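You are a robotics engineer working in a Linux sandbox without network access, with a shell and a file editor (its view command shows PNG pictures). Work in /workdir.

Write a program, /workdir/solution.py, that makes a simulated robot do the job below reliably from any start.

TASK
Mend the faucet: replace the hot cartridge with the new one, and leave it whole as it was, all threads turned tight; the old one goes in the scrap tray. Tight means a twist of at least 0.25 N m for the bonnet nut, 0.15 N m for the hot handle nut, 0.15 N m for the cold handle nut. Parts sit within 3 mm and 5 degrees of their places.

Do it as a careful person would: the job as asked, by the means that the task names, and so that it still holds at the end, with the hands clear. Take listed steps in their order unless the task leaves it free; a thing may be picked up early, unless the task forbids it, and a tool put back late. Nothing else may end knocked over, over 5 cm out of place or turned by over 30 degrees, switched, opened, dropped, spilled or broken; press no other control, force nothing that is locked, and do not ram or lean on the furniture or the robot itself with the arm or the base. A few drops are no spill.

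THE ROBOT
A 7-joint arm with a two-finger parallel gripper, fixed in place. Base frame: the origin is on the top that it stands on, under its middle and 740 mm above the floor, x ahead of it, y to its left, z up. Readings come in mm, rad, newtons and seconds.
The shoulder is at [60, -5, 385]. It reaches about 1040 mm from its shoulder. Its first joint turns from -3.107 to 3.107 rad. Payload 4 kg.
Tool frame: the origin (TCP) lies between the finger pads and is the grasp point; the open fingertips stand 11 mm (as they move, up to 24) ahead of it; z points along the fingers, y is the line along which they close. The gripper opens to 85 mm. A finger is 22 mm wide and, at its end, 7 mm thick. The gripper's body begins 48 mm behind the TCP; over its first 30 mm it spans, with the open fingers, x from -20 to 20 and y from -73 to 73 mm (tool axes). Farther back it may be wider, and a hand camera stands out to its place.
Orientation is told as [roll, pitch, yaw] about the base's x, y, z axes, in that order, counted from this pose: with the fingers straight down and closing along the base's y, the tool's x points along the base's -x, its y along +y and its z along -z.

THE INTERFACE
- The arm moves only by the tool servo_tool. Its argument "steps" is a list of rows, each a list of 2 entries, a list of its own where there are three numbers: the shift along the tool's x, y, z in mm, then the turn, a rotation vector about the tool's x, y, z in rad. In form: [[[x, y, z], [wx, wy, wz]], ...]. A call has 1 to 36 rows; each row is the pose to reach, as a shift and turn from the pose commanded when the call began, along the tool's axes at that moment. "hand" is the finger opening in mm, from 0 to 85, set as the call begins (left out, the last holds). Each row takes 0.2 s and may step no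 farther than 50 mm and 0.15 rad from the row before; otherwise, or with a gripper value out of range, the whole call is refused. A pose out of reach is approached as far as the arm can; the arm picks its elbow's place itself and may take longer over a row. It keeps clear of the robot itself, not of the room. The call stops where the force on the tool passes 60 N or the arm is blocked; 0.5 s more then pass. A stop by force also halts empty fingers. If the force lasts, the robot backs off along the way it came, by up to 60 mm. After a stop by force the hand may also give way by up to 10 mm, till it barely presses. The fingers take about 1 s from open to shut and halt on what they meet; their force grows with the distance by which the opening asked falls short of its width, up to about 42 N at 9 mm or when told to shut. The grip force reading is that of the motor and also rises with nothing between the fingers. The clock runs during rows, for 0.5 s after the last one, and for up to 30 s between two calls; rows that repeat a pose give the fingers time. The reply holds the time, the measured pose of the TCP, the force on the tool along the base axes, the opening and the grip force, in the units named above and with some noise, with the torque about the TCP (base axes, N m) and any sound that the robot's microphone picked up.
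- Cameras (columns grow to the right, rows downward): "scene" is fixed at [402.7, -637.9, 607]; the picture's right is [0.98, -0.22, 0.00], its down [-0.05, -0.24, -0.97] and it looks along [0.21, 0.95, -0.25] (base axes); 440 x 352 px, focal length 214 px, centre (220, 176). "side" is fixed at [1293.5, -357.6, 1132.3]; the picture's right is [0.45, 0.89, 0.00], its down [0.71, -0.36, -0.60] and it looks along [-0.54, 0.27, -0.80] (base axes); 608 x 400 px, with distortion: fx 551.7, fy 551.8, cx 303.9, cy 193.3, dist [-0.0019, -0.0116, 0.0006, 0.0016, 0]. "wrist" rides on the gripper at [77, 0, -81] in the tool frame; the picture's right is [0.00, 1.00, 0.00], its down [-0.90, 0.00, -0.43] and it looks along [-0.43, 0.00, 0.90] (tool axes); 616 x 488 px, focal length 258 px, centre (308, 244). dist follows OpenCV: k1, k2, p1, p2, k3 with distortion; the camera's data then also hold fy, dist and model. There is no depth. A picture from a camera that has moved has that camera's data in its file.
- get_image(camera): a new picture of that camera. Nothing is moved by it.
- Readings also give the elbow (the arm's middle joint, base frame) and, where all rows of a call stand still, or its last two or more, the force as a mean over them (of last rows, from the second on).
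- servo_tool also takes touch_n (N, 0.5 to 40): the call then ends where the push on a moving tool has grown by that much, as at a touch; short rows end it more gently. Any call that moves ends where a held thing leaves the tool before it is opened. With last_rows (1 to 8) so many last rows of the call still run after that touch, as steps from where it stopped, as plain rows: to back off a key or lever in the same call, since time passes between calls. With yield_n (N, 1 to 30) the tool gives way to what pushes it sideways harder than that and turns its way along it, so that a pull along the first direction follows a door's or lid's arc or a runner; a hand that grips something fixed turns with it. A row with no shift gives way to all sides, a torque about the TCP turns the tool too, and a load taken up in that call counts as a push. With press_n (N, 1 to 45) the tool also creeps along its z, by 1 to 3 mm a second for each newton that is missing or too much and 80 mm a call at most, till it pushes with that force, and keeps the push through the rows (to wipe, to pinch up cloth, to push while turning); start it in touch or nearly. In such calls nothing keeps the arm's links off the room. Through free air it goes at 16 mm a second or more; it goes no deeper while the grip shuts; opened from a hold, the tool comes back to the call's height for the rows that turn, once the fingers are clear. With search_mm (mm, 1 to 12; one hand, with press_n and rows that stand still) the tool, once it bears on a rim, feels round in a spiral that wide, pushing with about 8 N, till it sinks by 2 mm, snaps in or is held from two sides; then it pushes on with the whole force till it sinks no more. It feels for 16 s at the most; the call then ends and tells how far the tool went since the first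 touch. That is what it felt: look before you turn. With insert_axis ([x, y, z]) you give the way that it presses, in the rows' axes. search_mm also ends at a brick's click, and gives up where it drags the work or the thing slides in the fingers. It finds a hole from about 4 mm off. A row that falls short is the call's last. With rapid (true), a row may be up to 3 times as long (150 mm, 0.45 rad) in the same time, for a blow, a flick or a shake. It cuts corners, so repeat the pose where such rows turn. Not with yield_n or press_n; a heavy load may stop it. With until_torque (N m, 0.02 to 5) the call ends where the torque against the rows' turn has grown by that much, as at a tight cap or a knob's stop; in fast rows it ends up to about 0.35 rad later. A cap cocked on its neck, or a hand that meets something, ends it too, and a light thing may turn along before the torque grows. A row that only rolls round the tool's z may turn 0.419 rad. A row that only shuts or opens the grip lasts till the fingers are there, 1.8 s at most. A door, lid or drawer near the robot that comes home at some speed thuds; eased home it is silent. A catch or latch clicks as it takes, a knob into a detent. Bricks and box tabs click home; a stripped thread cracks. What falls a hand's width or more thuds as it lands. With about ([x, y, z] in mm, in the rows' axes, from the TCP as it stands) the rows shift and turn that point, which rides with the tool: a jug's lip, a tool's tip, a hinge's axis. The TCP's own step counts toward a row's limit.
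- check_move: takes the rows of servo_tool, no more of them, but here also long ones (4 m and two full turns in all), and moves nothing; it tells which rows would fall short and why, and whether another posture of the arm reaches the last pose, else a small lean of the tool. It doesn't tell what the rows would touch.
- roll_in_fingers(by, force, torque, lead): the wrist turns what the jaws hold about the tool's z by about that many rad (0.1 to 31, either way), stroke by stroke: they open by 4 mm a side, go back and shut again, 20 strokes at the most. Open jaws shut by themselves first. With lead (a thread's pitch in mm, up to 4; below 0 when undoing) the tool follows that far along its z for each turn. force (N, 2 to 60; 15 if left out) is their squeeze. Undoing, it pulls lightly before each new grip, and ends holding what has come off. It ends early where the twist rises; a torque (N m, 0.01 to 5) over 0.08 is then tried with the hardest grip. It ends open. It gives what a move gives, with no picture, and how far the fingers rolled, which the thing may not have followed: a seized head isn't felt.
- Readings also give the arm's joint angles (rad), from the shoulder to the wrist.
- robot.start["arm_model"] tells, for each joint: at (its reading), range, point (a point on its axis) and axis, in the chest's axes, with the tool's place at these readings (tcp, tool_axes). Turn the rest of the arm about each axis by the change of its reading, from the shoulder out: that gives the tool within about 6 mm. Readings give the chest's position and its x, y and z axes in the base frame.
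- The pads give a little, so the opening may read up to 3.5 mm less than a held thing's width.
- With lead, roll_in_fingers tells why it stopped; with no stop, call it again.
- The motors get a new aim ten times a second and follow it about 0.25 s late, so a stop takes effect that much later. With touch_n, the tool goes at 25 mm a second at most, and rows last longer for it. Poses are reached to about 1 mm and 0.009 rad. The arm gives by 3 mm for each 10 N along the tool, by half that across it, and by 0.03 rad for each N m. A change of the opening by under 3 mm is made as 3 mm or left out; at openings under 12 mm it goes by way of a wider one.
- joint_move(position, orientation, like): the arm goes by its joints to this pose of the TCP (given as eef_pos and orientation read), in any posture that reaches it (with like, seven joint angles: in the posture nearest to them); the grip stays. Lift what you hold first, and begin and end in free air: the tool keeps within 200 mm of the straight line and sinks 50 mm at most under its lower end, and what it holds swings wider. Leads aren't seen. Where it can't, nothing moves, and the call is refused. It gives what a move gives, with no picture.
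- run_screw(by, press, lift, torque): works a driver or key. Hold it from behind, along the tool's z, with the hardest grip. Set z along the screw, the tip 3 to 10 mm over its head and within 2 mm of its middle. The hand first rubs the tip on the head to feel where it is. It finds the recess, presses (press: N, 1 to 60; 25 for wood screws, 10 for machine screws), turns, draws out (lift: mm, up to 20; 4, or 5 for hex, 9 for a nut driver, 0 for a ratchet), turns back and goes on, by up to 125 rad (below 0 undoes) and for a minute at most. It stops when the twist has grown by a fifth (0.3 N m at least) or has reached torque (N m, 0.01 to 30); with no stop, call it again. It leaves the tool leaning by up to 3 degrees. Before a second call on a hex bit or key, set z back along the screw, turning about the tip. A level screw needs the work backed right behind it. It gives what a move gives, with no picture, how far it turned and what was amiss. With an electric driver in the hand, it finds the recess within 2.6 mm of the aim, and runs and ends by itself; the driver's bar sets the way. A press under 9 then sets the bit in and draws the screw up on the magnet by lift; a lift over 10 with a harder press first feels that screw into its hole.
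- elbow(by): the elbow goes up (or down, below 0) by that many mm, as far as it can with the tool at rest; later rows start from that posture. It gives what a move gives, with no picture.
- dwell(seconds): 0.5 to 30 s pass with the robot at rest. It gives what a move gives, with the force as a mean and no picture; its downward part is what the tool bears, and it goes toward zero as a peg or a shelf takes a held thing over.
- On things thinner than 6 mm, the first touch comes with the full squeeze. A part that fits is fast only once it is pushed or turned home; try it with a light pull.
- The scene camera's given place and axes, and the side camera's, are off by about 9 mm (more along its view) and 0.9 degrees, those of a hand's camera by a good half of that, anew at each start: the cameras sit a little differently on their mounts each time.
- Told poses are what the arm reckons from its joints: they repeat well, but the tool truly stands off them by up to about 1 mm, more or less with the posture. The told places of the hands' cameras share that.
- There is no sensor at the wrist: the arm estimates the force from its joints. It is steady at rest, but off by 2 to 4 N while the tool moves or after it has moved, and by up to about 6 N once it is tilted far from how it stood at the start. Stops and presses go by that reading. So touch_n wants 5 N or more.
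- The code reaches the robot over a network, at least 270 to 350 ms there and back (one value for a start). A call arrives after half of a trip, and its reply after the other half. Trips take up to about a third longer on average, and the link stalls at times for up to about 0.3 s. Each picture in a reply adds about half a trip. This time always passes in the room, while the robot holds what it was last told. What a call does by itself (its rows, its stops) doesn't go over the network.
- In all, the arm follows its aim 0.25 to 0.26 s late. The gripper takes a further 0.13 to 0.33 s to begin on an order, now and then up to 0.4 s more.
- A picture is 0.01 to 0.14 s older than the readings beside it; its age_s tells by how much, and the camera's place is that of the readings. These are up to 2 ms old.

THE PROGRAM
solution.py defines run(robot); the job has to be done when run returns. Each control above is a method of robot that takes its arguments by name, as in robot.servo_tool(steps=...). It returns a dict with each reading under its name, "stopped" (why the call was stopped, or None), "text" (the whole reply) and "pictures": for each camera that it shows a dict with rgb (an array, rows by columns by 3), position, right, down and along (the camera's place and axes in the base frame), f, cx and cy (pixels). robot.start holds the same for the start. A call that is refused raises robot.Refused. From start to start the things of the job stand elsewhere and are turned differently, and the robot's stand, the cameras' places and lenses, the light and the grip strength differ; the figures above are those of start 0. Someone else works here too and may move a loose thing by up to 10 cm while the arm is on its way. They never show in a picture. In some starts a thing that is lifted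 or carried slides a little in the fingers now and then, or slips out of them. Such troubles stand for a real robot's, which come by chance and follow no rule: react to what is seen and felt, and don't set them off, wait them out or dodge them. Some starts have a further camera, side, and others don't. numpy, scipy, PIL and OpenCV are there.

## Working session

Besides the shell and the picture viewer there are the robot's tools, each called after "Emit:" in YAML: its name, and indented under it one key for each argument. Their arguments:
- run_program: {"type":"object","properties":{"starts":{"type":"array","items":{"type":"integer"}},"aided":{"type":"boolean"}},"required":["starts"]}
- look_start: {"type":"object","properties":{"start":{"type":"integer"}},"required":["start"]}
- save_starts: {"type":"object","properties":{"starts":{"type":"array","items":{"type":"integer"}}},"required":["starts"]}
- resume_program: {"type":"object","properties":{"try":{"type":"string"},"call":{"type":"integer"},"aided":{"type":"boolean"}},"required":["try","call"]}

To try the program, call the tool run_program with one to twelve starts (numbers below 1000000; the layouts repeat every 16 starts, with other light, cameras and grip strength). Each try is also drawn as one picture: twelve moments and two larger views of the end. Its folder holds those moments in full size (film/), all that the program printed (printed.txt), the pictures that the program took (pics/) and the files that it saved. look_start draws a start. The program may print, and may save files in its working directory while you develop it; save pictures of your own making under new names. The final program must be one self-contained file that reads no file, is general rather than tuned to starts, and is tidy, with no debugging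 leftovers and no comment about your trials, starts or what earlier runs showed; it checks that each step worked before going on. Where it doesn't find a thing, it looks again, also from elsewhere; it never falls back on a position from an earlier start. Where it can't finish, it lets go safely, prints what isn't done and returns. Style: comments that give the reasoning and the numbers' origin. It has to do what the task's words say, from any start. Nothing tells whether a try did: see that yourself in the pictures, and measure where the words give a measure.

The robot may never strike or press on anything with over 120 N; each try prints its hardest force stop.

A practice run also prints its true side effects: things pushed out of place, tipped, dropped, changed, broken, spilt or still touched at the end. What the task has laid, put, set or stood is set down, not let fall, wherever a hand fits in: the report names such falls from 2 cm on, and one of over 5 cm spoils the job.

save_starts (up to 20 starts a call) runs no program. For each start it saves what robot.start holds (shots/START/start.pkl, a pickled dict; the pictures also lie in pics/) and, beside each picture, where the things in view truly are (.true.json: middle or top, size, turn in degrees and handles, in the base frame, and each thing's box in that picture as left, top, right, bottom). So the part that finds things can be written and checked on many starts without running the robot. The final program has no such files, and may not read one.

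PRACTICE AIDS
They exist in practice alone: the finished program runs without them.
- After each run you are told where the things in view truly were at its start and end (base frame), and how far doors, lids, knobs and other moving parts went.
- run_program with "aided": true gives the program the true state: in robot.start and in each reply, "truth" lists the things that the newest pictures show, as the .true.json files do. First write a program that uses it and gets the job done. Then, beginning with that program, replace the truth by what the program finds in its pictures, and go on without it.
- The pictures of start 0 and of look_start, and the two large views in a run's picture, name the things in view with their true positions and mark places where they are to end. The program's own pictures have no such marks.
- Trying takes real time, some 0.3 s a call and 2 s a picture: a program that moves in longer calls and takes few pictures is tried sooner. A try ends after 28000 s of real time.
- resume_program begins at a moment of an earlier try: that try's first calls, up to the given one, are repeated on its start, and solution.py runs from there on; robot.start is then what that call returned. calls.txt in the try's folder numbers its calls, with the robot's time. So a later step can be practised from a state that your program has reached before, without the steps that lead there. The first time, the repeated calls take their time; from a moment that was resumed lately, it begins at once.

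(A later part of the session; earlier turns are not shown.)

```bash
cd /workdir && sed -n 1,460p src/e_job.py
```

```text
# ---------------------------------------------------------------------------------------- planning

# What the hand keeps from other things: where there is room, where there is enough, and at the least.
ROOMY, ENOUGH, TIGHT = 15.0, 5.0, 2.0
# Above this height of the TCP the hand clears everything on the table, the leaflet (265) included.
HIGH = 340.0
LEANS = (0, 0.15, -0.15, 0.3, -0.3, 0.45, -0.45, 0.65, 0.9)
# Near the table the camera limits the lean to about -0.6 and the wrist to about 1.1. So a part is turned
# by a quarter at a time: taken at one of these leans and set down a quarter turn on.
TURNING = [(lean, 0, 0, True) for lean in (-0.55, -0.45, 1.02)]

# A way to take a part: the tool's pose, the grip, the room left to the hand, the attitude in which to set
# the part down, and whether that brings it nearer to being held upright and squarely.
Plan = namedtuple("Plan", "pose grip room rest direct")


def facing(point, roll, pitch=0.0):
    """Tool axes over a point; with roll 0 the camera is on the side away from the base."""
    return tool_axes(bearing(point) + roll - np.pi, pitch)


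def hand_at(point, roll=0.0, pitch=0.0):
    return pulled_into_reach(Pose(np.array(point, float), facing(point, roll, pitch)))


def hand_over(point, height):
    """A pose that shows the point between the fingertips and the picture's top."""
    def off_centre(pose):
        x, _, z = pose.into(point) - CAMERA
        return abs(np.arctan2(-x, z) - 0.25)

    return min((hand_at(vec(*point[:2], height), 0, pitch) for pitch in np.arange(-0.3, 0.71, 0.1)), key=off_centre)


class Bench:
    """Where the things are, and what room they leave."""

    def __init__(self, faucet):
        self.faucet = faucet
        self.tray = self.leaflet = self.table_edge = None
        # Where the parts belong, and where those are that are neither held nor lost.
        self.seats = {part: faucet.raised(part.seat) for part in COVERS + (OLD, NEW)}
        self.places = {part: self.seats[part] for part in COVERS + (OLD,)}
        # Spots on the table from where a part could not be taken directly.
        self.bad_spots = []

    def on_valve(self, place):
        return np.linalg.norm((place.p - self.faucet.p)[:2]) < 15 and place.p[2] > 50

    def in_tray(self, part):
        """All of it is within the walls."""
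        x, y, z = abs(self.tray.into(self.places[part].out(part.points))).max(axis=0)
        return x < TRAY_HALF[0] and y < TRAY_HALF[1] and z < part.height + TRAY_RIM

    def solids(self, without=None):
        """All that stands on the table, but for one part."""
        return ([ROBOT_STAND] + faucet_solids(self.faucet)
                + (leaflet_solids(self.leaflet) if self.leaflet else [])
                + (tray_solids(self.tray) if self.tray else [])
                + [solid for part, place in self.places.items() if part is not without for solid in part.solids(place)])

    def tops(self):
        """What a fallen part can lie on."""
        return [TABLE, tray_floor(self.tray), deck_board(self.faucet)]

    # -- recognising

    def suspects(self, views, part):
        """Points where the pictures show something unknown, the most striking first."""
        xs, ys = np.arange(-420, 720, 3.0), np.arange(self.table_edge + 12, 420, 3.0)
        grid = self.faucet.out(np.stack([*np.meshgrid(xs, ys), np.zeros((len(ys), len(xs)))], axis=-1))
        solids = self.solids(without=part) + [tray_floor(self.tray)]
        found = [spot for top in self.tops() for spot in odd_spots(views, grid, top, min(part.size, 22), solids)]
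        return [point for _, point in sorted(found, key=lambda spot: -spot[0]) if np.linalg.norm(point) < 1000]

    def identify(self, views, part, guesses):
        """The best fit that starts from one of these places. On the valve it may rise, elsewhere slide."""
        def free(place):
            yaw = [0.15 * UP] if part.spoke or not on_end(place) else []
            return freedoms([5 * UP] if self.on_valve(place) else 3 * np.eye(3)[:2], yaw)

        fits = [refine(views, part, guess, free(guess), self.solids(without=part)) for guess in guesses]
        return max(fits, key=lambda fit: fit.score, default=NO_FIT)

    def refit(self, views, part):
        """The best fit within 20 mm of the part's noted place."""
        place, shifts = self.places[part], level_grid(np.zeros(3), 20, 2.0).reshape(-1, 3)
        best = shifts[sum(Sketch(view, part, place).score(freedoms(shifts), 1) for view in views).argmax()]
        return self.identify(views, part, [place, place.shifted(best)])

    def neighbours(self, part):
        """The loose parts within a hand's half width of this one, nearest first."""
        middle = self.places[part].out(part.middle)
        gaps = {other: np.linalg.norm(place.out(other.middle) - middle) - other.radius - part.radius
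                for other, place in self.places.items() if other is not part and not self.on_valve(place)}
        return sorted((other for other in gaps if gaps[other] < 55), key=gaps.get)

    def loosen(self, views, part, fit):
        """A part that leans on something fits clearly better once it is free to tilt and rise."""
        turns = 0.2 * fit.place.R.T[:2 + bool(part.spoke)]
        loose = refine(views, part, fit.place, freedoms(4 * np.eye(3), turns), self.solids(without=part))
        sunk = fit.place.out(part.points)[:, 2].min() - loose.place.out(part.points)[:, 2].min()
        return loose if loose.score > 1.15 * fit.score and sunk < 3 else fit

    def fit_at(self, views, part, point):
        """The best fit of the part at rest on whatever lies under the point."""
        top = max((top for top in self.tops() if top.top < point[2] and top.distance(vec(*point[:2], top.top)) < 1),
                  key=lambda top: top.top)
        solids = self.solids(without=part)
        views = views_of(views, point, solids)
        return self.identify(views, part, scan(views, part, vec(*point[:2], top.top), top, solids))

    def fit_on_valve(self, views, part):
        """It may have dropped back over the stem, unless what it would hide there shows better than it does."""
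        seat = self.seats[part]
        views = views_of(views, seat.out(part.height * UP), [])
        standing = [attitude for attitude in part.attitudes if attitude[2, 2] > 0.9] if views else []
        fit = self.identify(views, part, [Pose(seat.p + rise * UP, R) for rise in (2, 12) for R in standing[::2]])
        if fit.place and part not in COVERS:
            fit = self.loosen(views, part, fit)
        hidden = [(other, place) for other, place in self.places.items()
                  if other is not part and fit.place and part.contains(fit.place.into(place.out(other.middle)))]
        return fit if all(self.identify(views, other, [place]).score < fit.score for other, place in hidden) else NO_FIT

    # -- ways for the hand

    def keeps_off_shelf(self, pose):
        """The arm's links reach up to 95 mm from the line between its joints; a lean swings the elbow aside."""
        links = np.linspace(elbow_of(pose), wrist_of(pose), 4)
        return wall_shelf(self.faucet).distance(links).min() > 110 + 150 * min(np.pi - pose.tilt, 0.5)

    def route(self, start, goal, points, roll):
        """Rows up, across and down for the points that ride on the tool, as low as the things on the way allow."""
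        solids = self.solids() + [TABLE]
        for height in np.arange(min(start.p[2], goal.p[2]), HIGH + 120, 20):
            a, b = (pulled_into_reach(pose.raised(max(height - pose.p[2], 0))) for pose in (start, goal))
            across = [a] + sweep(a, b, 22, roll)
            if clearance(solids, across, points) >= 10 and all(map(self.keeps_off_shelf, across[1:])):
                return straight(start, a, 20) + across + straight(b, goal, 20)
        raise Mishap("there is no free way for the hand")

    def vantage(self, point, roll, distance):
        """A pose that shows the point just beyond the fingertips, from this far or as near as there is room."""
        solids = self.solids() + [TABLE]
        for farther, pitch in product(np.arange(0, 250, 30), (0, 0.3)):
            R = facing(point, roll, pitch)
            pose = pulled_into_reach(Pose(point - R @ (CAMERA + (distance + farther) * vec(-0.3, 0, 0.95)), R))
            if clearance(solids, [pose], hand_points(85)) > 25:
                return pose if self.keeps_off_shelf(pose.raised(40)) else None
        return None

    def room_for(self, pose, grip):
        """What the open hand keeps from other things on its way to the pose."""
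        if not in_reach(pose) or not self.keeps_off_shelf(pose.raised(100)):
            return -np.inf
        hover = pose.backed(grip.way_in)
        way = [pose, pose.backed(grip.way_in / 2), hover, hover.raised(30), hover.raised(70)]
        return min(clearance(self.solids(without=grip.part), way, hand_points(grip.opening)), ROOMY)

    # -- grips

    def plan(self, part, place, lean, aside=0.0, higher=0.0, turning=False, spare=12):
        """The best yaw for a grip of this kind, or None. The fingers close level and square to the part's axis."""
        tilt = place.tilt
        quarters = int(tilt > 2) if turning else round(tilt / (TURN / 4))
        if part.spoke:
            # Level pads hold it between its spokes. Leaning ones would ride over those, so they take their ends.
            first, count = place.yaw + (tilt < STANDING and not lean) * TURN / 8, 4
        else:
            # A short part that lies can also be moved by its two faces.
            sides = 4 if part.height < 30 and abs(place.axis[2]) < 0.1 and not turning else 2
            first, count = (place.yaw, 24) if on_end(place) else (np.arctan2(*place.axis[1::-1]), sides)
        plans = []
        for yaw in first + np.arange(count) * TURN / count:
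            R = tool_axes(yaw, lean)
            sideways = unit((R[:, 0] * (0.5 - lean) if on_end(place) else place.axis) * [1, 1, 0])
            # The handle cannot lie on its side; set on edge a little past upright, it tips onto its underside.
            turn = rot(swing(place.axis, (UP, unit(sideways + 0.25 * UP * bool(part.spoke)), -UP)[quarters]))
            pose, grip = grip_on(part, place, R, aside, higher, turn[2])
            grip = grip._replace(spare=spare)
            hand, body = pose.out(hand_points(round(grip.width))), place.out(part.points)
            if all((hand @ up).min() > (body @ up).min() for up in (UP, turn[2])):
                direct = turning or (tilt < STANDING and not (lean or aside or higher))
                plans.append(Plan(pose, grip, self.room_for(pose, grip), turn @ place.R, direct))
        return max(plans, key=lambda plan: plan.room - lean_and_roll(plan.pose)[1] ** 2, default=None)

    def strongest_plan(self, part, place):
        """The grip that leans the wrist nearest to the base, where its own weight loads the shoulder least."""
        grips = [grip_on(part, place, facing(place.p, roll, lean), higher=8)
                 for lean, roll in product(np.arange(0, 0.91, 0.05), np.arange(-0.6, 0.61, 0.15))]
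        plans = (Plan(pose, grip, self.room_for(pose, grip), place.R, False)
                 for pose, grip in sorted(grips, key=lambda option: stretch(wrist_of(option[0]))))
        return next((plan for plan in plans if plan.room >= ENOUGH), None)

    def plans(self, part, place):
        """Ways to take the part that leave the hand some room: direct ones, then ever more awkward ones."""
        # Stretched out to 690 the arm lifts only 13 N, and a cartridge's seals may hold with more.
        if part not in COVERS and self.on_valve(place) and stretch(place.p) > 520:
            yield from filter(None, [self.strongest_plan(part, place)])
            return
        standing = place.tilt < STANDING
        kinds = [] if standing else list(TURNING)
        asides, highers = (0,) if part.spoke else (0, 6, -6), (0, 10) if standing and part.height > 50 else (0,)
        kinds += sorted(product(LEANS, asides, highers), key=lambda kind: np.abs(kind) @ [1, 1 / 25, 1 / 30])
        for spare, least in ((12, ENOUGH), (5, TIGHT)):
            plans = (self.plan(part, place, *kind, spare=spare) for kind in kinds)
            yield from (plan for plan in plans if plan and plan.room >= least)

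    def openness(self, part, points):
        """How far these points are from other things, from the table's edge and from the limits of easy reach."""
        level, solids = points * [1, 1, 0], self.solids(without=part)
        limits = [self.faucet.into(level)[:, 1] - self.table_edge, stretch(level) - 240, 730 - stretch(level)]
        return np.min([solid.distance(level + height * UP) for solid in solids for height in (5, 45)] + limits, axis=0)

    def ways_to_rake(self, part, place):
        """For a part that cannot be gripped: poses of the shut fingers, their stroke, and how far the part goes.

        From behind they push it. From on top they can only roll it, half as far as they go themselves.
        """
        solids, body, waist = self.solids(without=part), place.out(part.points), place.out(part.waist * UP)
        options = [((waist - (((waist - body) @ way).max() + 14) * way) * [1, 1, 0] + (body[:, 2].min() + 4) * UP,
                    (gain + 4) * way, gain * way) for way in ring(1, 12) for gain in (20, 40)]
        for side, behind in product(() if on_end(place) else (1, -1), part.radius * vec(0.9, 0.5, 0)):
            way = side * unit(np.cross(place.axis, UP))
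            options.append((waist - behind * way + 0.8 * part.radius * UP, (2 * behind + 14) * way, (behind + 7) * way))
        gains = self.openness(part, waist + np.array([gain for *_, gain in options])) - self.openness(part, waist[None])
        touching = min(clearance(solids, [place], part.points), 0) - 1
        for tips, stroke, gain in (options[index] for index in np.argsort(-gains) if gains[index] > 3):
            if clearance(solids, straight(place, place.shifted(gain), 5), part.points) < touching:
                continue
            for lean, roll in product((0, 0.35, 0.7), vec(0, 1, -1, 2, -2, 3, -3, 4, -4) * TURN / 12):
                R = facing(tips, roll, lean)
                pose = Pose(tips + R @ [PAD_HALF * bool(lean), 0, -tip_lead(0)], R)
                rows = [pose.raised(90), pose.raised(40), pose, pose.shifted(stroke), pose.shifted(stroke).backed(30)]
                if (all(map(in_reach, rows[1:])) and self.keeps_off_shelf(rows[0])
                        and clearance(solids, rows, hand_points(0)) > TIGHT):
                    yield pose, stroke, gain
                    break

    # -- places to put things

    def stances(self, grip, place):
        """Tool poses with the held part at the place, at any yaw that will do, best first: (pose, room)."""
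        # The handle and the bell go back turned as they were, unless the wrist cannot turn that far.
        as_it_was = grip.part in (HANDLE, BELL) and self.on_valve(place)
        count, weight = 4 if as_it_was and grip.part.spoke else 24, 6 if as_it_was else 1
        options = []
        for spin in wrap(np.arange(count) * TURN / count):
            pose = leaned_into_reach(place.spun(spin, place.out(grip.part.middle)) @ grip.held.inverse())
            room = self.room_for(pose, grip)
            options.append((weight * abs(spin) + lean_and_roll(pose)[1] ** 2 - room, pose, room))
        return [option[1:] for option in sorted(options, key=lambda option: option[0])]

    def free_spots(self, part, near):
        """Places on the table, best first: near the point, with room all round, and well off the edge."""
        grid = np.array(list(product(np.arange(-400, 601, 15), np.arange(self.table_edge + 52, 320, 15), [0.0])))
        spots = self.faucet.out(grid)
        solids = self.solids(without=part) + [tray_floor(self.tray)]
        # The hand needs room over the new cartridge while all the rest stands about.
        solids += [post(self.places[NEW], 0, 0, 50, 0, 80)] if part is not NEW and NEW in self.places else []
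        room = np.min([solid.distance(spots + height * UP) for solid in solids for height in (5, 50)], axis=0)
        reach = stretch(spots)
        cost = (np.linalg.norm((spots - near)[:, :2], axis=1) + 3 * np.maximum(70 - room, 0)
                + 1.5 * np.maximum(self.table_edge + 110 - grid[:, 1], 0))
        for bad in self.bad_spots:
            cost += 400 * (np.linalg.norm((spots - bad)[:, :2], axis=1) < 40)
        usable = (room > 45) & (reach > REACH[0] + 15) & (reach < REACH[1] - 40)
        return spots[usable][np.argsort(cost[usable])]

    def table_stances(self, grip, rest, near):
        """For each free spot, the tool poses that rest the held part there."""
        for spot in self.free_spots(grip.part, near):
            yield [pose for pose, room in self.stances(grip, grip.part.resting(rest, spot)) if room >= 10]

    def parkings(self, grip, rest, near):
        """Tool poses that rest the held part on the table; first those from where it can be taken directly."""
        leads_on, second_best = {}, []

        def handy(place):
            if grip.part.spoke and not on_end(place):
                place = upright(place.p * [1, 1, 0])
            for kind in [(0,)] if place.tilt < STANDING else TURNING:
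                plan = self.plan(grip.part, place, *kind)
                if plan and plan.room >= 8:
                    # Whether there is room to set the part down again after a turn only depends on the lean.
                    if kind not in leads_on:
                        leads_on[kind] = kind not in TURNING or any(self.table_stances(plan.grip, plan.rest, near))
                    if leads_on[kind]:
                        return True
            return False

        for poses in self.table_stances(grip, rest, near):
            # Unless it ends upright, the way that it points decides whether it can be turned further.
            for pose in poses[:1] if rest[2, 2] > 0.9 else poses:
                if handy(pose @ grip.held):
                    yield pose
                else:
                    second_best.append(pose)
        yield from second_best

    def tray_stances(self, grip, rest):
        """Tool poses that rest the held part in the tray, from its middle outward."""
        spots = np.array(list(product((0, -20, 20, -40, 40), (0, -13, 13, -26, 26), [TRAY_FLOOR])))
        for spot in spots[np.argsort(np.linalg.norm(spots, axis=1))]:
            pose, room = self.stances(grip, grip.part.resting(rest, self.tray.out(spot)))[0]
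            if room >= 8 and clearance(self.solids(without=grip.part), [pose], grip.body) >= 8:
                yield pose

    def way_out(self, start, grip):
        """Rows that lift the held part by 60 mm, first sideways where something overhangs it."""
        start, solids, hand, options = start.raised(3), self.solids(), hand_points(round(grip.width)), []
        for shift in np.vstack([np.zeros(3)] + [ring(distance, 12) for distance in (10, 25, 45)]):
            aside = start.shifted(shift)
            rows = straight(start, aside, 5) + straight(aside, pulled_into_reach(aside.raised(60)), 10)
            room = min(clearance(solids, rows, hand), clearance(solids, rows, grip.body) + 4, 8)
            above = min(clearance(solids, rows[-6:] + [rows[-1].raised(50)], grip.body), 8)
            options.append((room + above - 0.03 * np.linalg.norm(shift), rows))
        return [start] + max(options, key=lambda option: option[0])[1]


# --------------------------------------------------------------------------------------------- job

# Both threads take four turns. A stroke of the wrist goes from this roll to its opposite.
THREAD_TURNS, STROKE_ROLL = 4, 2.2
# The share of its outline that a part's edges must match; it is 0.3 to 0.7 where the part is.
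MATCH = 0.25
# The score that earns a close look, and the score that counts there, for each mm of a part's size. That is
# half of what a part has in shadow.
HINT, EVIDENCE = 30.0, 5.0
# A held part may slide down unnoticed, by up to about the length of the pads; this much is kept free under it.
SLIDE = 35.0


class Job:
    """The robot at its work."""

    def __init__(self, robot):
        self.arm = Arm(robot)
        self.mount_error = upright([0, 0, 0])
        # The part that is being dealt with, the grip on it, and the attitude in which to set it down.
        self.bench = self.part = self.grip = self.rest = None

    # -- moving and looking

    def route(self, goal):
        """Rows to the goal that keep the hand, and what it holds, off all things."""
        points = hand_points(round(self.arm.opening))
        if self.grip:
            points = np.vstack([points, self.grip.body, self.grip.body - (SLIDE - 10) * self.arm.aim.R[2]])
        return self.bench.route(self.arm.aim, goal, points, self.arm.roll)

    def travel(self, goal):
        """Goes to the goal through free air, with the arm in its plain posture."""
        for _ in range(2):
            if self.arm.contorted:
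                self.arm.unfold(self.bench.faucet.out([VALVE_SPACING / 2, 0, 0]))
            self.arm.glide(self.route(goal))
            # Only with the fingers down does the work need the whole of the wrist's roll.
            if not self.arm.contorted or goal.axis[2] > -0.95:
                break

    def manages(self, pose, grip=None):
        """Whether the arm could go to the pose and back out. With the fingers down, its model is enough to tell."""
        if pose.axis[2] < -0.98:
            return True
        with suppress(Mishap):
            above, below = pulled_into_reach(pose.raised(SLIDE + 5)), pose.raised(-4)
            out = pulled_into_reach(pose.backed(grip.way_in if grip else 30))
            return self.arm.can_follow(self.route(above) + straight(above, below, 15) + straight(below, out, 15))
        return False

    def look(self):
        return View(self.arm.picture(), self.arm.pose, self.arm.opening, self.mount_error)

    def look_from(self, pose):
        """Until the faucet is found there is no plan of the table; the poses then are high over everything."""
        if self.bench:
            self.travel(pose)
        else:
            self.arm.glide(sweep(self.arm.aim, pose, 35, self.arm.roll))
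        return self.look()

    def look_round(self, point, distance):
        """Pictures of the point from three sides, as far as there is room for the hand."""
        rolls = vec(1.4, 0, -1.4) * (1 if self.arm.roll > 0 else -1)
        poses = [self.bench.vantage(point, roll, distance) for roll in rolls]
        return [self.look_from(pose) for pose in poses if pose]

    def find_faucet(self):
        """Looks from the start, then from ahead of the base, in a widening round."""
        def lookouts():
            yield self.look()
            for angle, roll in ((0, 0), (0, -1.3), (0, 1.3), (-0.5, 0), (0.5, 0), (1, 0), (-1, 0)):
                yield self.look_from(hand_at(vec(60 + 400 * np.cos(angle), 400 * np.sin(angle), HIGH + 20), roll, 0.3))

        for view in lookouts():
            for guess in spot_faucet(view):
                overviews = self.measure_faucet(guess)
                if overviews:
                    return overviews
        raise Failure("the faucet was not found")

    def measure_faucet(self, guess):
        """Calibrates on the index discs, from high up along the deck and then from all round the hot one."""
        sightings = []

        def sight(pose):
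            view = self.look_from(pose)
            for disc, colour in ((HOT_DISC, view.red), (COLD_DISC, view.blue)):
                for centre in find_discs(view, colour, guess.out(disc), 40)[:1]:
                    sightings.append((view, disc, view.project(centre)))
            return view

        overviews = [sight(hand_over(guess.out([x, 0, 0]), HIGH)) for x in (340, 120, -80)]
        if len(sightings) < 3:
            return None
        self.mount_error, guess, _ = calibrate(sightings, guess)
        close_ups = [sight(hand_at(guess.out([0, 0, height]), roll)) for roll, height in
                     ((-1, 290), (-1.4, 240), (-2.1, 180), (-1.05, 180), (0, 180), (1.05, 180), (2.1, 180), (1.4, 240))]
        self.mount_error, faucet, miss = calibrate(sightings, guess)
        if miss > 1.5 or len(sightings) < 8:
            return None
        for view in overviews + close_ups:
            view.camera = view.told @ self.mount_error
        self.bench, self.arm.shelf = Bench(faucet), wall_shelf(faucet)
        # The handle turns freely on the stem, so the way that its spokes point has to be noted.
        guesses = [self.bench.seats[HANDLE].spun(yaw, faucet.p) for yaw in np.arange(-0.6, 0.7, 0.4)]
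        fit = max((refine(close_ups[1:], HANDLE, guess, freedoms([UP], [0.2 * UP]), NUT.solids(self.bench.seats[NUT]))
                   for guess in guesses), key=lambda fit: fit.score)
        self.bench.seats[HANDLE] = self.bench.places[HANDLE] = upright(guesses[0].p, fit.place.yaw)
        return overviews

    def survey(self):
        """Finds the faucet, and then the rest, first in the pictures that were taken from high up."""
        views = self.find_faucet()
        bench = self.bench
        bench.table_edge = find_table_edge(views, bench.faucet)
        self.find_leaflet(views)
        self.find_tray(views, bench.faucet.out([150, 50, 0]), 450)
        if not self.find_in(views, NEW, []):
            self.search(NEW, bench.faucet.out([250, 0, 0]))

    def find_leaflet(self, views):
        """It only has to be kept clear of, so the job goes on if further looks show none either."""
        faucet = self.bench.faucet
        closer = ([self.look_from(hand_over(faucet.out([x, 120, 0]), HIGH))] for x in (200, -50))
        for leaflet, score in (find_leaflet(pictures, faucet) for pictures in chain([views], closer)):
            if score > 0.3:
                self.bench.leaflet = leaflet
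                return

    def find_tray(self, views, near, within):
        """Seeks the tray near a point in these pictures, then from elsewhere. Half its border has to show."""
        lookouts = [self.bench.faucet.out([x, y, 0]) for x in (450, 150, -200) for y in (0, 200)]
        while True:
            tray, score = find_tray(views, near, within)
            if score > 0.5:
                self.bench.tray = tray
```

```bash
cd /workdir && sed -n 461,920p src/e_job.py; tail -40 dev/falls.py
```

```text
                return
            if not lookouts:
                raise Failure("the scrap tray was not found")
            near, within = lookouts.pop(0), 250
            views = [self.look_from(hand_over(near, HIGH))]

    def examine(self, part, guess):
        """Looks closely at a place from three sides, and notes the part's place if it is there."""
        bench, middle = self.bench, guess.out(part.middle)
        bench.places[part] = guess
        views = self.look_round(middle, 175)
        del bench.places[part]
        fit = bench.fit_on_valve(views, part) if bench.on_valve(guess) else bench.fit_at(views, part, middle)
        if fit.score < HINT:
            return False
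        fit = bench.loosen(views, part, fit)
        if fit.score < EVIDENCE * min(part.size, 28) or fit.agreement < MATCH:
            return False
        overturned = part.spoke and shows_underside(views, fit.place)
        bench.places[part] = fit.place @ Pose(2 * part.middle, rot([np.pi, 0, 0])) if overturned else fit.place
        # It may have pushed others aside.
        for other in bench.neighbours(part):
            fit = bench.refit(views, other)
            if fit.agreement > 1.4 * MATCH and fit.shown > 0.5:
                bench.places[other] = fit.place
        return True

    def find_in(self, views, part, tried):
        """Examines the two likeliest places of the part in these pictures, apart from those tried before."""
        def new(point):
            return all(np.linalg.norm(point - other) > 30 for other in tried)

        bench = self.bench
        fits = [bench.fit_at(views, part, point) for point in list(filter(new, bench.suspects(views, part)))[:5]]
        for fit in sorted(fits + [bench.fit_on_valve(views, part)], key=lambda fit: -fit.score)[:2]:
            if fit.score > HINT and new(fit.place.out(part.middle)):
                if self.examine(part, fit.place):
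                    return True
                tried.append(fit.place.out(part.middle))
        return False

    def search(self, part, near):
        """Looks for a lost part round this point, then over the rest of the table."""
        bench, tried = self.bench, []
        bench.places.pop(part, None)
        grid = bench.faucet.out(list(product(np.arange(-300, 601, 200), (bench.table_edge + 60, 90, 250), [0])))
        room = np.min([solid.distance(grid) for solid in bench.solids() if solid.top > 100], axis=0)
        grid = grid[(np.linalg.norm(grid, axis=1) < 900) & (room > 30)]
        for centre in [near * [1, 1, 0], *sorted(grid, key=lambda point: np.linalg.norm(point - near))]:
            views = self.look_round(centre, 290)
            if views and self.find_in(views, part, tried):
                return
        raise Failure(f"the {part.name} was not found")

    def relocate(self, part):
        """Looks closely at the part's noted place, and searches if it is not there."""
        place = self.bench.places[part]
        if not self.examine(part, place):
            self.search(part, place.out(part.middle))

    def track(self, part):
        """Notes where the part is now; True if one picture from here showed it within 20 mm of its noted place."""
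        place, fit = self.bench.places[part], self.bench.refit([self.look()], part)
        if fit.shown < 0.3:
            return True
        if fit.agreement > MATCH:
            self.bench.places[part] = fit.place
        else:
            self.search(part, place.out(part.middle))
        return fit.agreement > MATCH

    # -- taking and leaving

    def hover(self, pose, grip):
        """Opens the fingers and brings them just short of the part."""
        self.arm.grip(grip.opening)
        self.travel(pulled_into_reach(pose.backed(grip.way_in)))

    def go_round(self, pose, grip):
        """From above the part to the pose, with the open fingers round it."""
        self.arm.settle(pulled_into_reach(pose.backed(grip.way_in - 4)))
        if self.arm.feel(pose, 8, 4):
            raise Mishap("the fingers met something on their way to it")

    def close_on(self, width):
        """Shuts the fingers; the opening tells whether they have the part. The pads give by up to 3.5 mm."""
        self.arm.grip(0)
        if abs(self.arm.opening - width) > 5:
            raise Mishap(f"the fingers closed to {self.arm.opening:.0f} mm, not to {width:.0f}")

    def carry(self, grip, rest):
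        """From here on the part rides with the hand."""
        self.grip, self.rest, self.arm.loaded = grip, rest, True
        del self.bench.places[grip.part]

    def let_go(self, place):
        """Leaves the held part at this place, and draws the fingers off it."""
        grip, self.grip, self.arm.loaded = self.grip, None, False
        self.bench.places[grip.part] = place
        self.arm.grip(grip.opening)
        self.back_off(grip.way_in)

    def back_off(self, distance):
        goal = pulled_into_reach(self.arm.aim.backed(distance))
        self.arm.line(goal, 10)
        if np.linalg.norm(self.arm.pose.p - goal.p) > 2:
            self.arm.settle(goal)

    def rake(self, part):
        """Draws a part some way out of its corner with the shut fingers."""
        place = self.bench.places[part]
        for pose, stroke, gain in self.bench.ways_to_rake(part, place):
            if self.manages(pose):
                self.arm.grip(0)
                self.travel(pose.raised(40))
                self.arm.feel(pose.raised(-1), 8)
                self.arm.feel(self.arm.aim.shifted(stroke), 20, 4)
                self.bench.places[part] = place.shifted(gain)
                return self.back_off(30)
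        raise Failure(f"the hand cannot get at the {part.name}")

    def make_room(self, part):
        """Moves the nearest neighbour that can be gripped, or else the part itself."""
        for other in self.bench.neighbours(part):
            if other is not OLD and any(self.bench.plans(other, self.bench.places[other])):
                self.take(other)
                return self.park()
        self.rake(part)

    def plans(self, part):
        return (plan for plan in self.bench.plans(part, self.bench.places[part]) if self.manages(plan.pose, plan.grip))

    def approach(self, part, suits):
        """Comes to rest just over the part, wherever it has got to, and returns the plan for taking it.

        That is the first plan that suits, or else the first of all. A loose part can be moved by someone else
        while the hand is on its way, so it is looked at once more from there.
        """
        places, plan = self.bench.places, True
        for _ in range(10):
            self.part = part
            # A fallen part is taken at a lean, from where the camera sees it too flatly to place it.
            if places[part].tilt > STANDING or not plan:
                self.relocate(part)
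            plan = next(chain(filter(suits, self.plans(part)), self.plans(part)), None)
            if plan is None:
                self.make_room(part)
                continue
            self.hover(plan.pose, plan.grip)
            if self.bench.on_valve(places[part]) or places[part].tilt > STANDING:
                return plan
            before = places[part].out(part.points)
            if self.track(part) and np.linalg.norm(places[part].out(part.points) - before, axis=1).max() < 5:
                return plan._replace(pose=places[part] @ plan.grip.held.inverse())
        raise Mishap("it was never where it had been seen")

    def take(self, part, suits=bool):
        """Picks the part up as it lies; True if it is then held upright and squarely."""
        place = self.bench.places[part]
        if self.bench.on_valve(place) and part.lead:
            self.unscrew(part)
            self.lift_off()
            return True
        plan = self.approach(part, suits)
        self.go_round(plan.pose, plan.grip)
        self.close_on(plan.grip.width)
        # The pads have brought the part to their middle; a picture tells where it sits along them.
        tool, place = self.arm.pose, self.bench.places[part]
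        place = place.shifted(-tool.into(place.out(part.middle))[1] * tool.R[:, 1])
        if not self.bench.on_valve(place) and place.tilt < STANDING:
            free = freedoms([2 * np.cross(tool.R[:, 1], UP)], [0.08 * UP] if part.spoke else [])
            fit = refine([self.look()], part, place, free)
            place = fit.place if fit.agreement > MATCH else place
        self.carry(plan.grip._replace(held=tool.inverse() @ place), rot(swing(place.axis, plan.rest[:, 2])) @ place.R)
        self.lift_off()
        return plan.direct and place.tilt < STANDING

    def lift_off(self):
        """Raises the held part clear of where it sat."""
        start, place = self.arm.aim, self.arm.aim @ self.grip.held
        if not self.bench.on_valve(place):
            return self.arm.glide(self.bench.way_out(start, self.grip))
        # Carefully at first: the cartridge's seals hold it for 15 mm, and a cover has little play on the stem.
        rise = max(self.entry(self.grip.part) + 14 - place.p[2], 0)
        if not self.arm.shove(min(rise, 18), 45):
            self.let_go(place)
            raise Mishap("it sticks on the valve")
        self.arm.line(leaned_into_reach(start.raised(rise)), 8)

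    @staticmethod
    def entry(part):
        """The height that its foot passes as it leaves the valve: the stem's top, or the bore's."""
        return STEM_TOP if part in COVERS else BORE_TOP

    def set_down(self, pose):
        """Lowers the held part until it bears, however it sits in the fingers, and lets go."""
        self.travel(pulled_into_reach(pose.raised(SLIDE + 5)))
        self.arm.settle(pulled_into_reach(pose.raised(SLIDE)))
        if not self.arm.feel(leaned_into_reach(pose.raised(-16))):
            raise Mishap("it did not come to rest where it should")
        self.let_go((self.arm.pose @ self.grip.held).raised(pose.p[2] - self.arm.pose.p[2]))

    def first_manageable(self, poses, grip):
        return next((pose for pose in islice(poses, 60) if self.manages(pose, grip)), None)

    def park(self):
        """Sets the held part down on the table, turned as planned or else as it is, and notes its place."""
        part = self.grip.part
        for rest in (self.rest, (self.arm.aim @ self.grip.held).R):
            pose = self.first_manageable(self.bench.parkings(self.grip, rest, self.arm.aim.p), self.grip)
            if pose:
                self.set_down(pose)
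                # What was set down at a lean may tip or roll, and the camera sees it too flatly from there.
                return self.track(part) if pose.axis[2] < -0.98 else self.relocate(part)
        raise Failure(f"there is no room on the table for the {part.name}")

    # -- the threads

    def on_thread(self, part, place, roll):
        """The tool's pose on a threaded part with the wrist at this roll, and the grip."""
        return grip_on(part, place, facing(place.p, roll))

    def regrip(self, part, roll, raised):
        """Lets the threaded part be, rolls the wrist back and grips it again."""
        self.arm.grip(part.width + 9)
        self.arm.stroke(self.arm.roll - roll)
        self.arm.settle(self.on_thread(part, self.bench.seats[part].raised(raised), roll)[0])
        self.close_on(part.width)

    def unscrew(self, part):
        """Turns until the thread is run out and a light pull lifts the part."""
        seat = self.bench.seats[part]
        pose, grip = self.on_thread(part, seat, -STROKE_ROLL)
        self.hover(pose.raised(self.bench.places[part].p[2] - seat.p[2]), grip)
        self.go_round(pose, grip)
        self.close_on(part.width)
        for turned in 2 * STROKE_ROLL * np.arange(1, 12):
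            self.arm.stroke(-2 * STROKE_ROLL, part.lead)
            raised, pose = part.lead * min(turned / TURN, THREAD_TURNS), self.arm.aim
            if turned > THREAD_TURNS * TURN:
                if not self.arm.feel(leaned_into_reach(pose.raised(6)), 8, 1.5):
                    place = seat.raised(raised).spun(turned, seat.p)
                    return self.carry(grip._replace(held=pose.inverse() @ place), place.R)
                self.arm.line(pose)
            self.regrip(part, -STROKE_ROLL, raised)
        raise Failure(f"the {part.name} does not come off")

    def screw_on(self, part):
        """Quick strokes to just short of the seat; the rest is left to the twist."""
        left = (THREAD_TURNS - 0.15) * TURN
        while True:
            angle = min(self.arm.roll + STROKE_ROLL, left)
            self.arm.stroke(angle, part.lead)
            left -= angle
            if left < 0.01:
                return
            self.regrip(part, STROKE_ROLL, part.lead * left / TURN)

    def twist_home(self, part, place, angle):
        """Tightens until the nut twice running stands 1.6 times the task's twist; 1.2 times if the pads slip."""
        stood = 0
        for margin in (1.6, 1.6, 1.6, 1.2, 1.2, 1.2):
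            pose, grip = self.on_thread(part, place, 1.0)
            self.arm.grip(part.width + 9)
            self.arm.stroke(self.arm.roll - 1.0)
            self.arm.settle(pose)
            stood = stood + 1 if self.arm.twist(angle, margin * part.tight, part.lead) else 0
            if stood == 2:
                break
        self.back_off(grip.way_in)
        if stood < 2:
            raise Mishap("it did not get tight")

    # -- putting on

    def check_grip(self):
        """A slide along the pads shows as a shift up or down the picture; a still part's fit keeps to 0.4 mm."""
        view, place = self.look(), self.arm.pose @ self.grip.held
        fit = refine([view], self.grip.part, place, freedoms([4 * view.tool.R[:, 0]]))
        if fit.agreement < MATCH or np.linalg.norm(fit.place.p - place.p) > 1.2:
            raise Mishap("it has slid in the fingers")

    def put_on(self, part):
        """Lowers the held part over the stem, or into the valve, until it bears."""
        place = self.bench.seats[part].raised(part.lead * THREAD_TURNS)
        rise = self.entry(part) - place.p[2]
        self.travel(leaned_into_reach(self.bench.stances(self.grip, place)[0][0].raised(rise + SLIDE)))
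        self.check_grip()
        pose, _ = self.bench.stances(self.grip, place)[0]
        self.arm.settle(leaned_into_reach(pose.raised(rise + 6)))
        # The cartridge bears on its seals 15 mm before it is home.
        early = 18 if part is NEW else 2
        for _ in range(4):
            self.arm.feel(leaned_into_reach(pose.raised(-6)), 6, 2.5)
            if self.arm.pose.p[2] < pose.p[2] + early:
                return
            # The fits are under 1 mm, so it may have caught on an edge: feel round for the hole, then centre again.
            self.arm.find_hole()
            self.arm.follow([leaned_into_reach(pose.raised(self.arm.pose.p[2] - pose.p[2] + 1.5))])
        if self.arm.pose.p[2] > pose.p[2] + early + 4:
            raise Mishap("it did not go on")

    def check_stem(self):
        """Touches the stem with the shut fingers; their height then tells whether the cartridge is home."""
        self.arm.grip(0)
        self.arm.feel(leaned_into_reach(self.arm.aim.backed(-35)))
        top = self.arm.pose.out([0, 0, tip_lead(0)])[2]
        self.back_off(20)
        if abs(top - STEM_TOP) > 2.5:
            raise Mishap(f"its stem ends {top - STEM_TOP:.1f} mm from where it should")

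    def check_seat(self, part):
        """The part is on the stem, so one picture tells its height."""
        seat = self.bench.seats[part]
        fit = self.bench.identify([self.look()], part, [seat])
        if fit.agreement < MATCH or abs(fit.place.p[2] - seat.p[2]) > 2.5 or abs(wrap(fit.place.yaw - seat.yaw)) > 0.06:
            raise Mishap("it does not sit in its place")

    # -- the steps

    def take_off(self, part):
        """Brings a cover from the faucet to the table, unless it has fallen there."""
        while self.bench.places[part].out(part.points)[:, 2].min() > TRAY_RIM:
            self.take(part)
            self.park()

    def scrap(self, part):
        """Sets the part down in the tray, with a grip that reaches there."""
        bench = self.bench
        if not bench.in_tray(part):
            self.take(part, lambda plan: self.first_manageable(bench.tray_stances(plan.grip, plan.rest), plan.grip))
            self.set_down(self.over_tray())
            self.track(part)
        if not bench.in_tray(part):
            raise Mishap("it did not stay in the tray")

    def over_tray(self):
        """Carries the part to the tray, wherever that has got to, and returns the pose that sets it down there."""
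        bench, before = self.bench, None
        for _ in range(5):
            pose = self.first_manageable(bench.tray_stances(self.grip, self.rest), self.grip)
            if pose is None:
                raise Mishap("this grip does not reach into the tray")
            if before and np.linalg.norm(bench.tray.p - before.p) < 8:
                return pose
            before = bench.tray
            self.find_tray([self.look_from(pulled_into_reach(pose.raised(70)))], before.p, 130)
        raise Mishap("the tray was not where it had been seen")

    def take_squarely(self, part):
        """A part that has fallen or stands in a corner is first set up on a free spot."""
        def turns(rest):
            return abs(rest[2, 2] - place.R[2, 2]) > 0.5

        def suits(plan):
            parkings = self.bench.parkings(plan.grip, plan.rest, plan.pose.p)
            return not turns(plan.rest) or self.first_manageable(parkings, plan.grip)

        for _ in range(10):
            place = self.bench.places[part]
            if self.take(part, suits):
                return
            if not turns(self.rest):
                self.bench.bad_spots.append(self.arm.aim.p)
            self.park()
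        raise Failure(f"the {part.name} could not be set upright")

    def fit(self, part):
        """Puts a part on the valve, screws or presses it home, and checks that it is there."""
        self.take_squarely(part)
        self.put_on(part)
        if part.lead:
            self.grip, self.arm.loaded = None, False
            self.bench.places[part] = self.bench.seats[part]
            self.screw_on(part)
            self.twist_home(part, self.bench.seats[part], 4.0)
        else:
            if part is NEW:
                self.arm.shove(-30, 35)
            self.let_go(self.bench.seats[part])
        if part is NEW:
            self.check_stem()
        else:
            self.check_seat(part)

    def check_cold(self):
        """The cold nut was not undone, but it has to be tight as well."""
        place = self.bench.faucet @ upright([VALVE_SPACING, 0, NUT.seat])
        pose, grip = self.on_thread(NUT, place, 1.0)
        self.hover(pose, grip)
        self.go_round(pose, grip)
        self.twist_home(NUT, place, 0.4)

    def free_hand(self):
        """Parks what is still held and backs away from what is not; True if a part was parked."""
        self.arm.loaded = bool(self.grip) and self.arm.opening > 3
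        if self.arm.loaded:
            self.lift_off()
            self.park()
            return True
        self.grip = None
        self.arm.grip(min(self.arm.opening + 20, 85))
        self.back_off(45)
        return False

    def persist(self, name, step, *parts):
        """Runs a step; after a mishap it frees the hand, finds the step's part again and starts over."""
        self.part = parts[0] if parts else None
        for attempt in range(12):
            try:
                if attempt:
                    # A part that has fallen needs a moment to come to rest.
                    self.arm.wait(2)
                    near = self.arm.pose.p
                    if not self.free_hand() and self.part:
                        self.search(self.part, near)
                return step(*parts)
            except Mishap as mishap:
                print(f"While {name}: {mishap}.")
        raise Failure("twelve attempts went wrong")

    def steps(self):
        """The job: what each step is called, the step, and its part."""
        return ([("finding the things", self.survey)]
                + [(f"taking off the {part.name}", self.take_off, part) for part in COVERS]
                + [("scrapping the old cartridge", self.scrap, OLD)]
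                + [(f"fitting the {part.name}", self.fit, part) for part in (NEW,) + COVERS[::-1]]
                + [("checking the cold handle nut", self.check_cold)])

    def stand_clear(self):
        """Leaves the hand empty and high. What cannot be parked is lowered until it bears before it is let go."""
        with suppress(Exception):
            if self.grip:
                self.free_hand()
        self.arm.loaded = False
        if self.grip:
            self.arm.feel(self.arm.aim.raised(-self.arm.aim.p[2]))
        self.arm.grip(min(self.arm.opening + 20, 85))
        back = pulled_into_reach(self.arm.aim.backed(40))
        high = pulled_into_reach(back.raised(max(HIGH - back.p[2], 0)))
        self.arm.follow(straight(self.arm.aim, back, 10) + straight(back, high, 20))


def run(robot):
    """Does the job, or as much of it as can be done, and leaves the hand clear."""
    job = Job(robot)
    to_do = job.steps()
    try:
        while to_do:
            job.persist(*to_do[0])
            to_do.pop(0)
        print("The faucet is mended.")
    except Exception as problem:  # whatever it was, the hand still has to let go safely
        print(f"Stopped: {problem}. Not done: {', '.join(name for name, *_ in to_do)}.")
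    job.stand_clear()
            d.pop('log'); d['places']=pl; data.append(d)
        pickle.dump(data,open('/tmp/benches.pkl','wb'))
    out=[]
    for d in data:
        b=Bench(Pose(*d['faucet'])); b.tray=Pose(*d['tray']); b.leaflet=d['leaflet'] and Pose(*d['leaflet']); b.table_edge=d['edge']
        b.places={PARTS[k]:Pose(*v) for k,v in d['places'].items()}; out.append(b)
    return out
def fall(b,part,rng):
    solids=b.solids(without=part)
    while True:
        goal=b.faucet.into(b.places[part].p); p=b.faucet.out(goal*rng.uniform(0.3,1)*[1,1,0]+[*rng.normal(0,25,2),0])
        tilt=rng.choice([0,90,90,180] if part in (NUT,BELL,BONNET) else [0] if part is HANDLE else [90])
        a=rng.uniform(0,TURN); way=vec(np.cos(a),np.sin(a),0)
        R=rot((a+np.pi/2+rng.normal(0,0.5)+np.pi*rng.integers(2))*UP)@rot([0,np.radians(tilt),0])
        place=part.resting(R,p)
        if clearance(solids,[place],part.points)<1 or deck_board(b.faucet).distance(p+45*UP)<0: continue
        for _ in range(int(rng.exponential(120 if tilt==90 else 35)/2)):
            nxt=place.shifted(2*way)
            if clearance(solids,[nxt],part.points)<0.5:
                for _ in range(int(rng.exponential(4))):
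                    place=place.shifted(-2*way)
                break
            place=nxt
        if b.faucet.into(place.out(part.middle))[1]<b.table_edge: return None
        return place
def clearance(solids, poses, points):
    cloud = np.vstack([pose.out(points) for pose in poses])
    c=np.array([s.pose.out([0,0,s.height/2]) for s in solids]); r=np.array([np.hypot(np.hypot(*s.half)+s.radius,s.height/2) for s in solids])
    lb=np.sqrt(np.maximum(((cloud**2).sum(1)[:,None]-2*cloud@c.T).min(0)+(c**2).sum(1),0))-r
    best=np.inf
    for i in np.argsort(lb):
        if lb[i]>=min(best,40): return min(best,lb[i])
        best=min(best,solids[i].distance(cloud).min())
    return best
def nearest(b,part,place):
    groups=dict(stand=[ROBOT_STAND],faucet=faucet_solids(b.faucet),tray=tray_solids(b.tray),parts=[s for p,x in b.places.items() if p is not part and p is not OLD for s in p.solids(x)])
    if b.leaflet: groups['leaflet']=leaflet_solids(b.leaflet)
    body=place.out(part.points)
    d={k:min(s.distance(np.vstack([body,body*[1,1,0]+42*UP])).min() for s in v) for k,v in groups.items()}
    return '+'.join(k for k in sorted(d,key=d.get) if d[k]<max(min(d.values())+0.1,15))
```

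```bash
cd /workdir && cat src/*.py > solution.py && python3 -m py_compile solution.py && awk 'length>120' solution.py; python3 -m pyflakes solution.py 2>&1 | head; python3 - <<'E'
import ast,re,collections
src=open('/workdir/solution.py').read()
tree=ast.parse(src)
names=[]
for n in ast.walk(tree):
    if isinstance(n,(ast.FunctionDef,ast.ClassDef)): names.append(n.name)
for n in tree.body:
    if isinstance(n,ast.Assign):
        for t in ast.walk(n.targets[0]):
            if isinstance(t,ast.Name): names.append(t.id)
    if isinstance(n,(ast.Import,ast.ImportFrom)):
        names+= [a.asname or a.name for a in n.names]
for n in set(names):
    if len(re.findall(r'\b'+n+r'\b',src))<2: print('unused',n)
E
grep -n -i "truth\|open(\|trial\|debug\|start [0-9]" solution.py; wc solution.py
```

```text
python3.13: No module named pyflakes
unused __matmul__
  2031  12488 100247 solution.py
```

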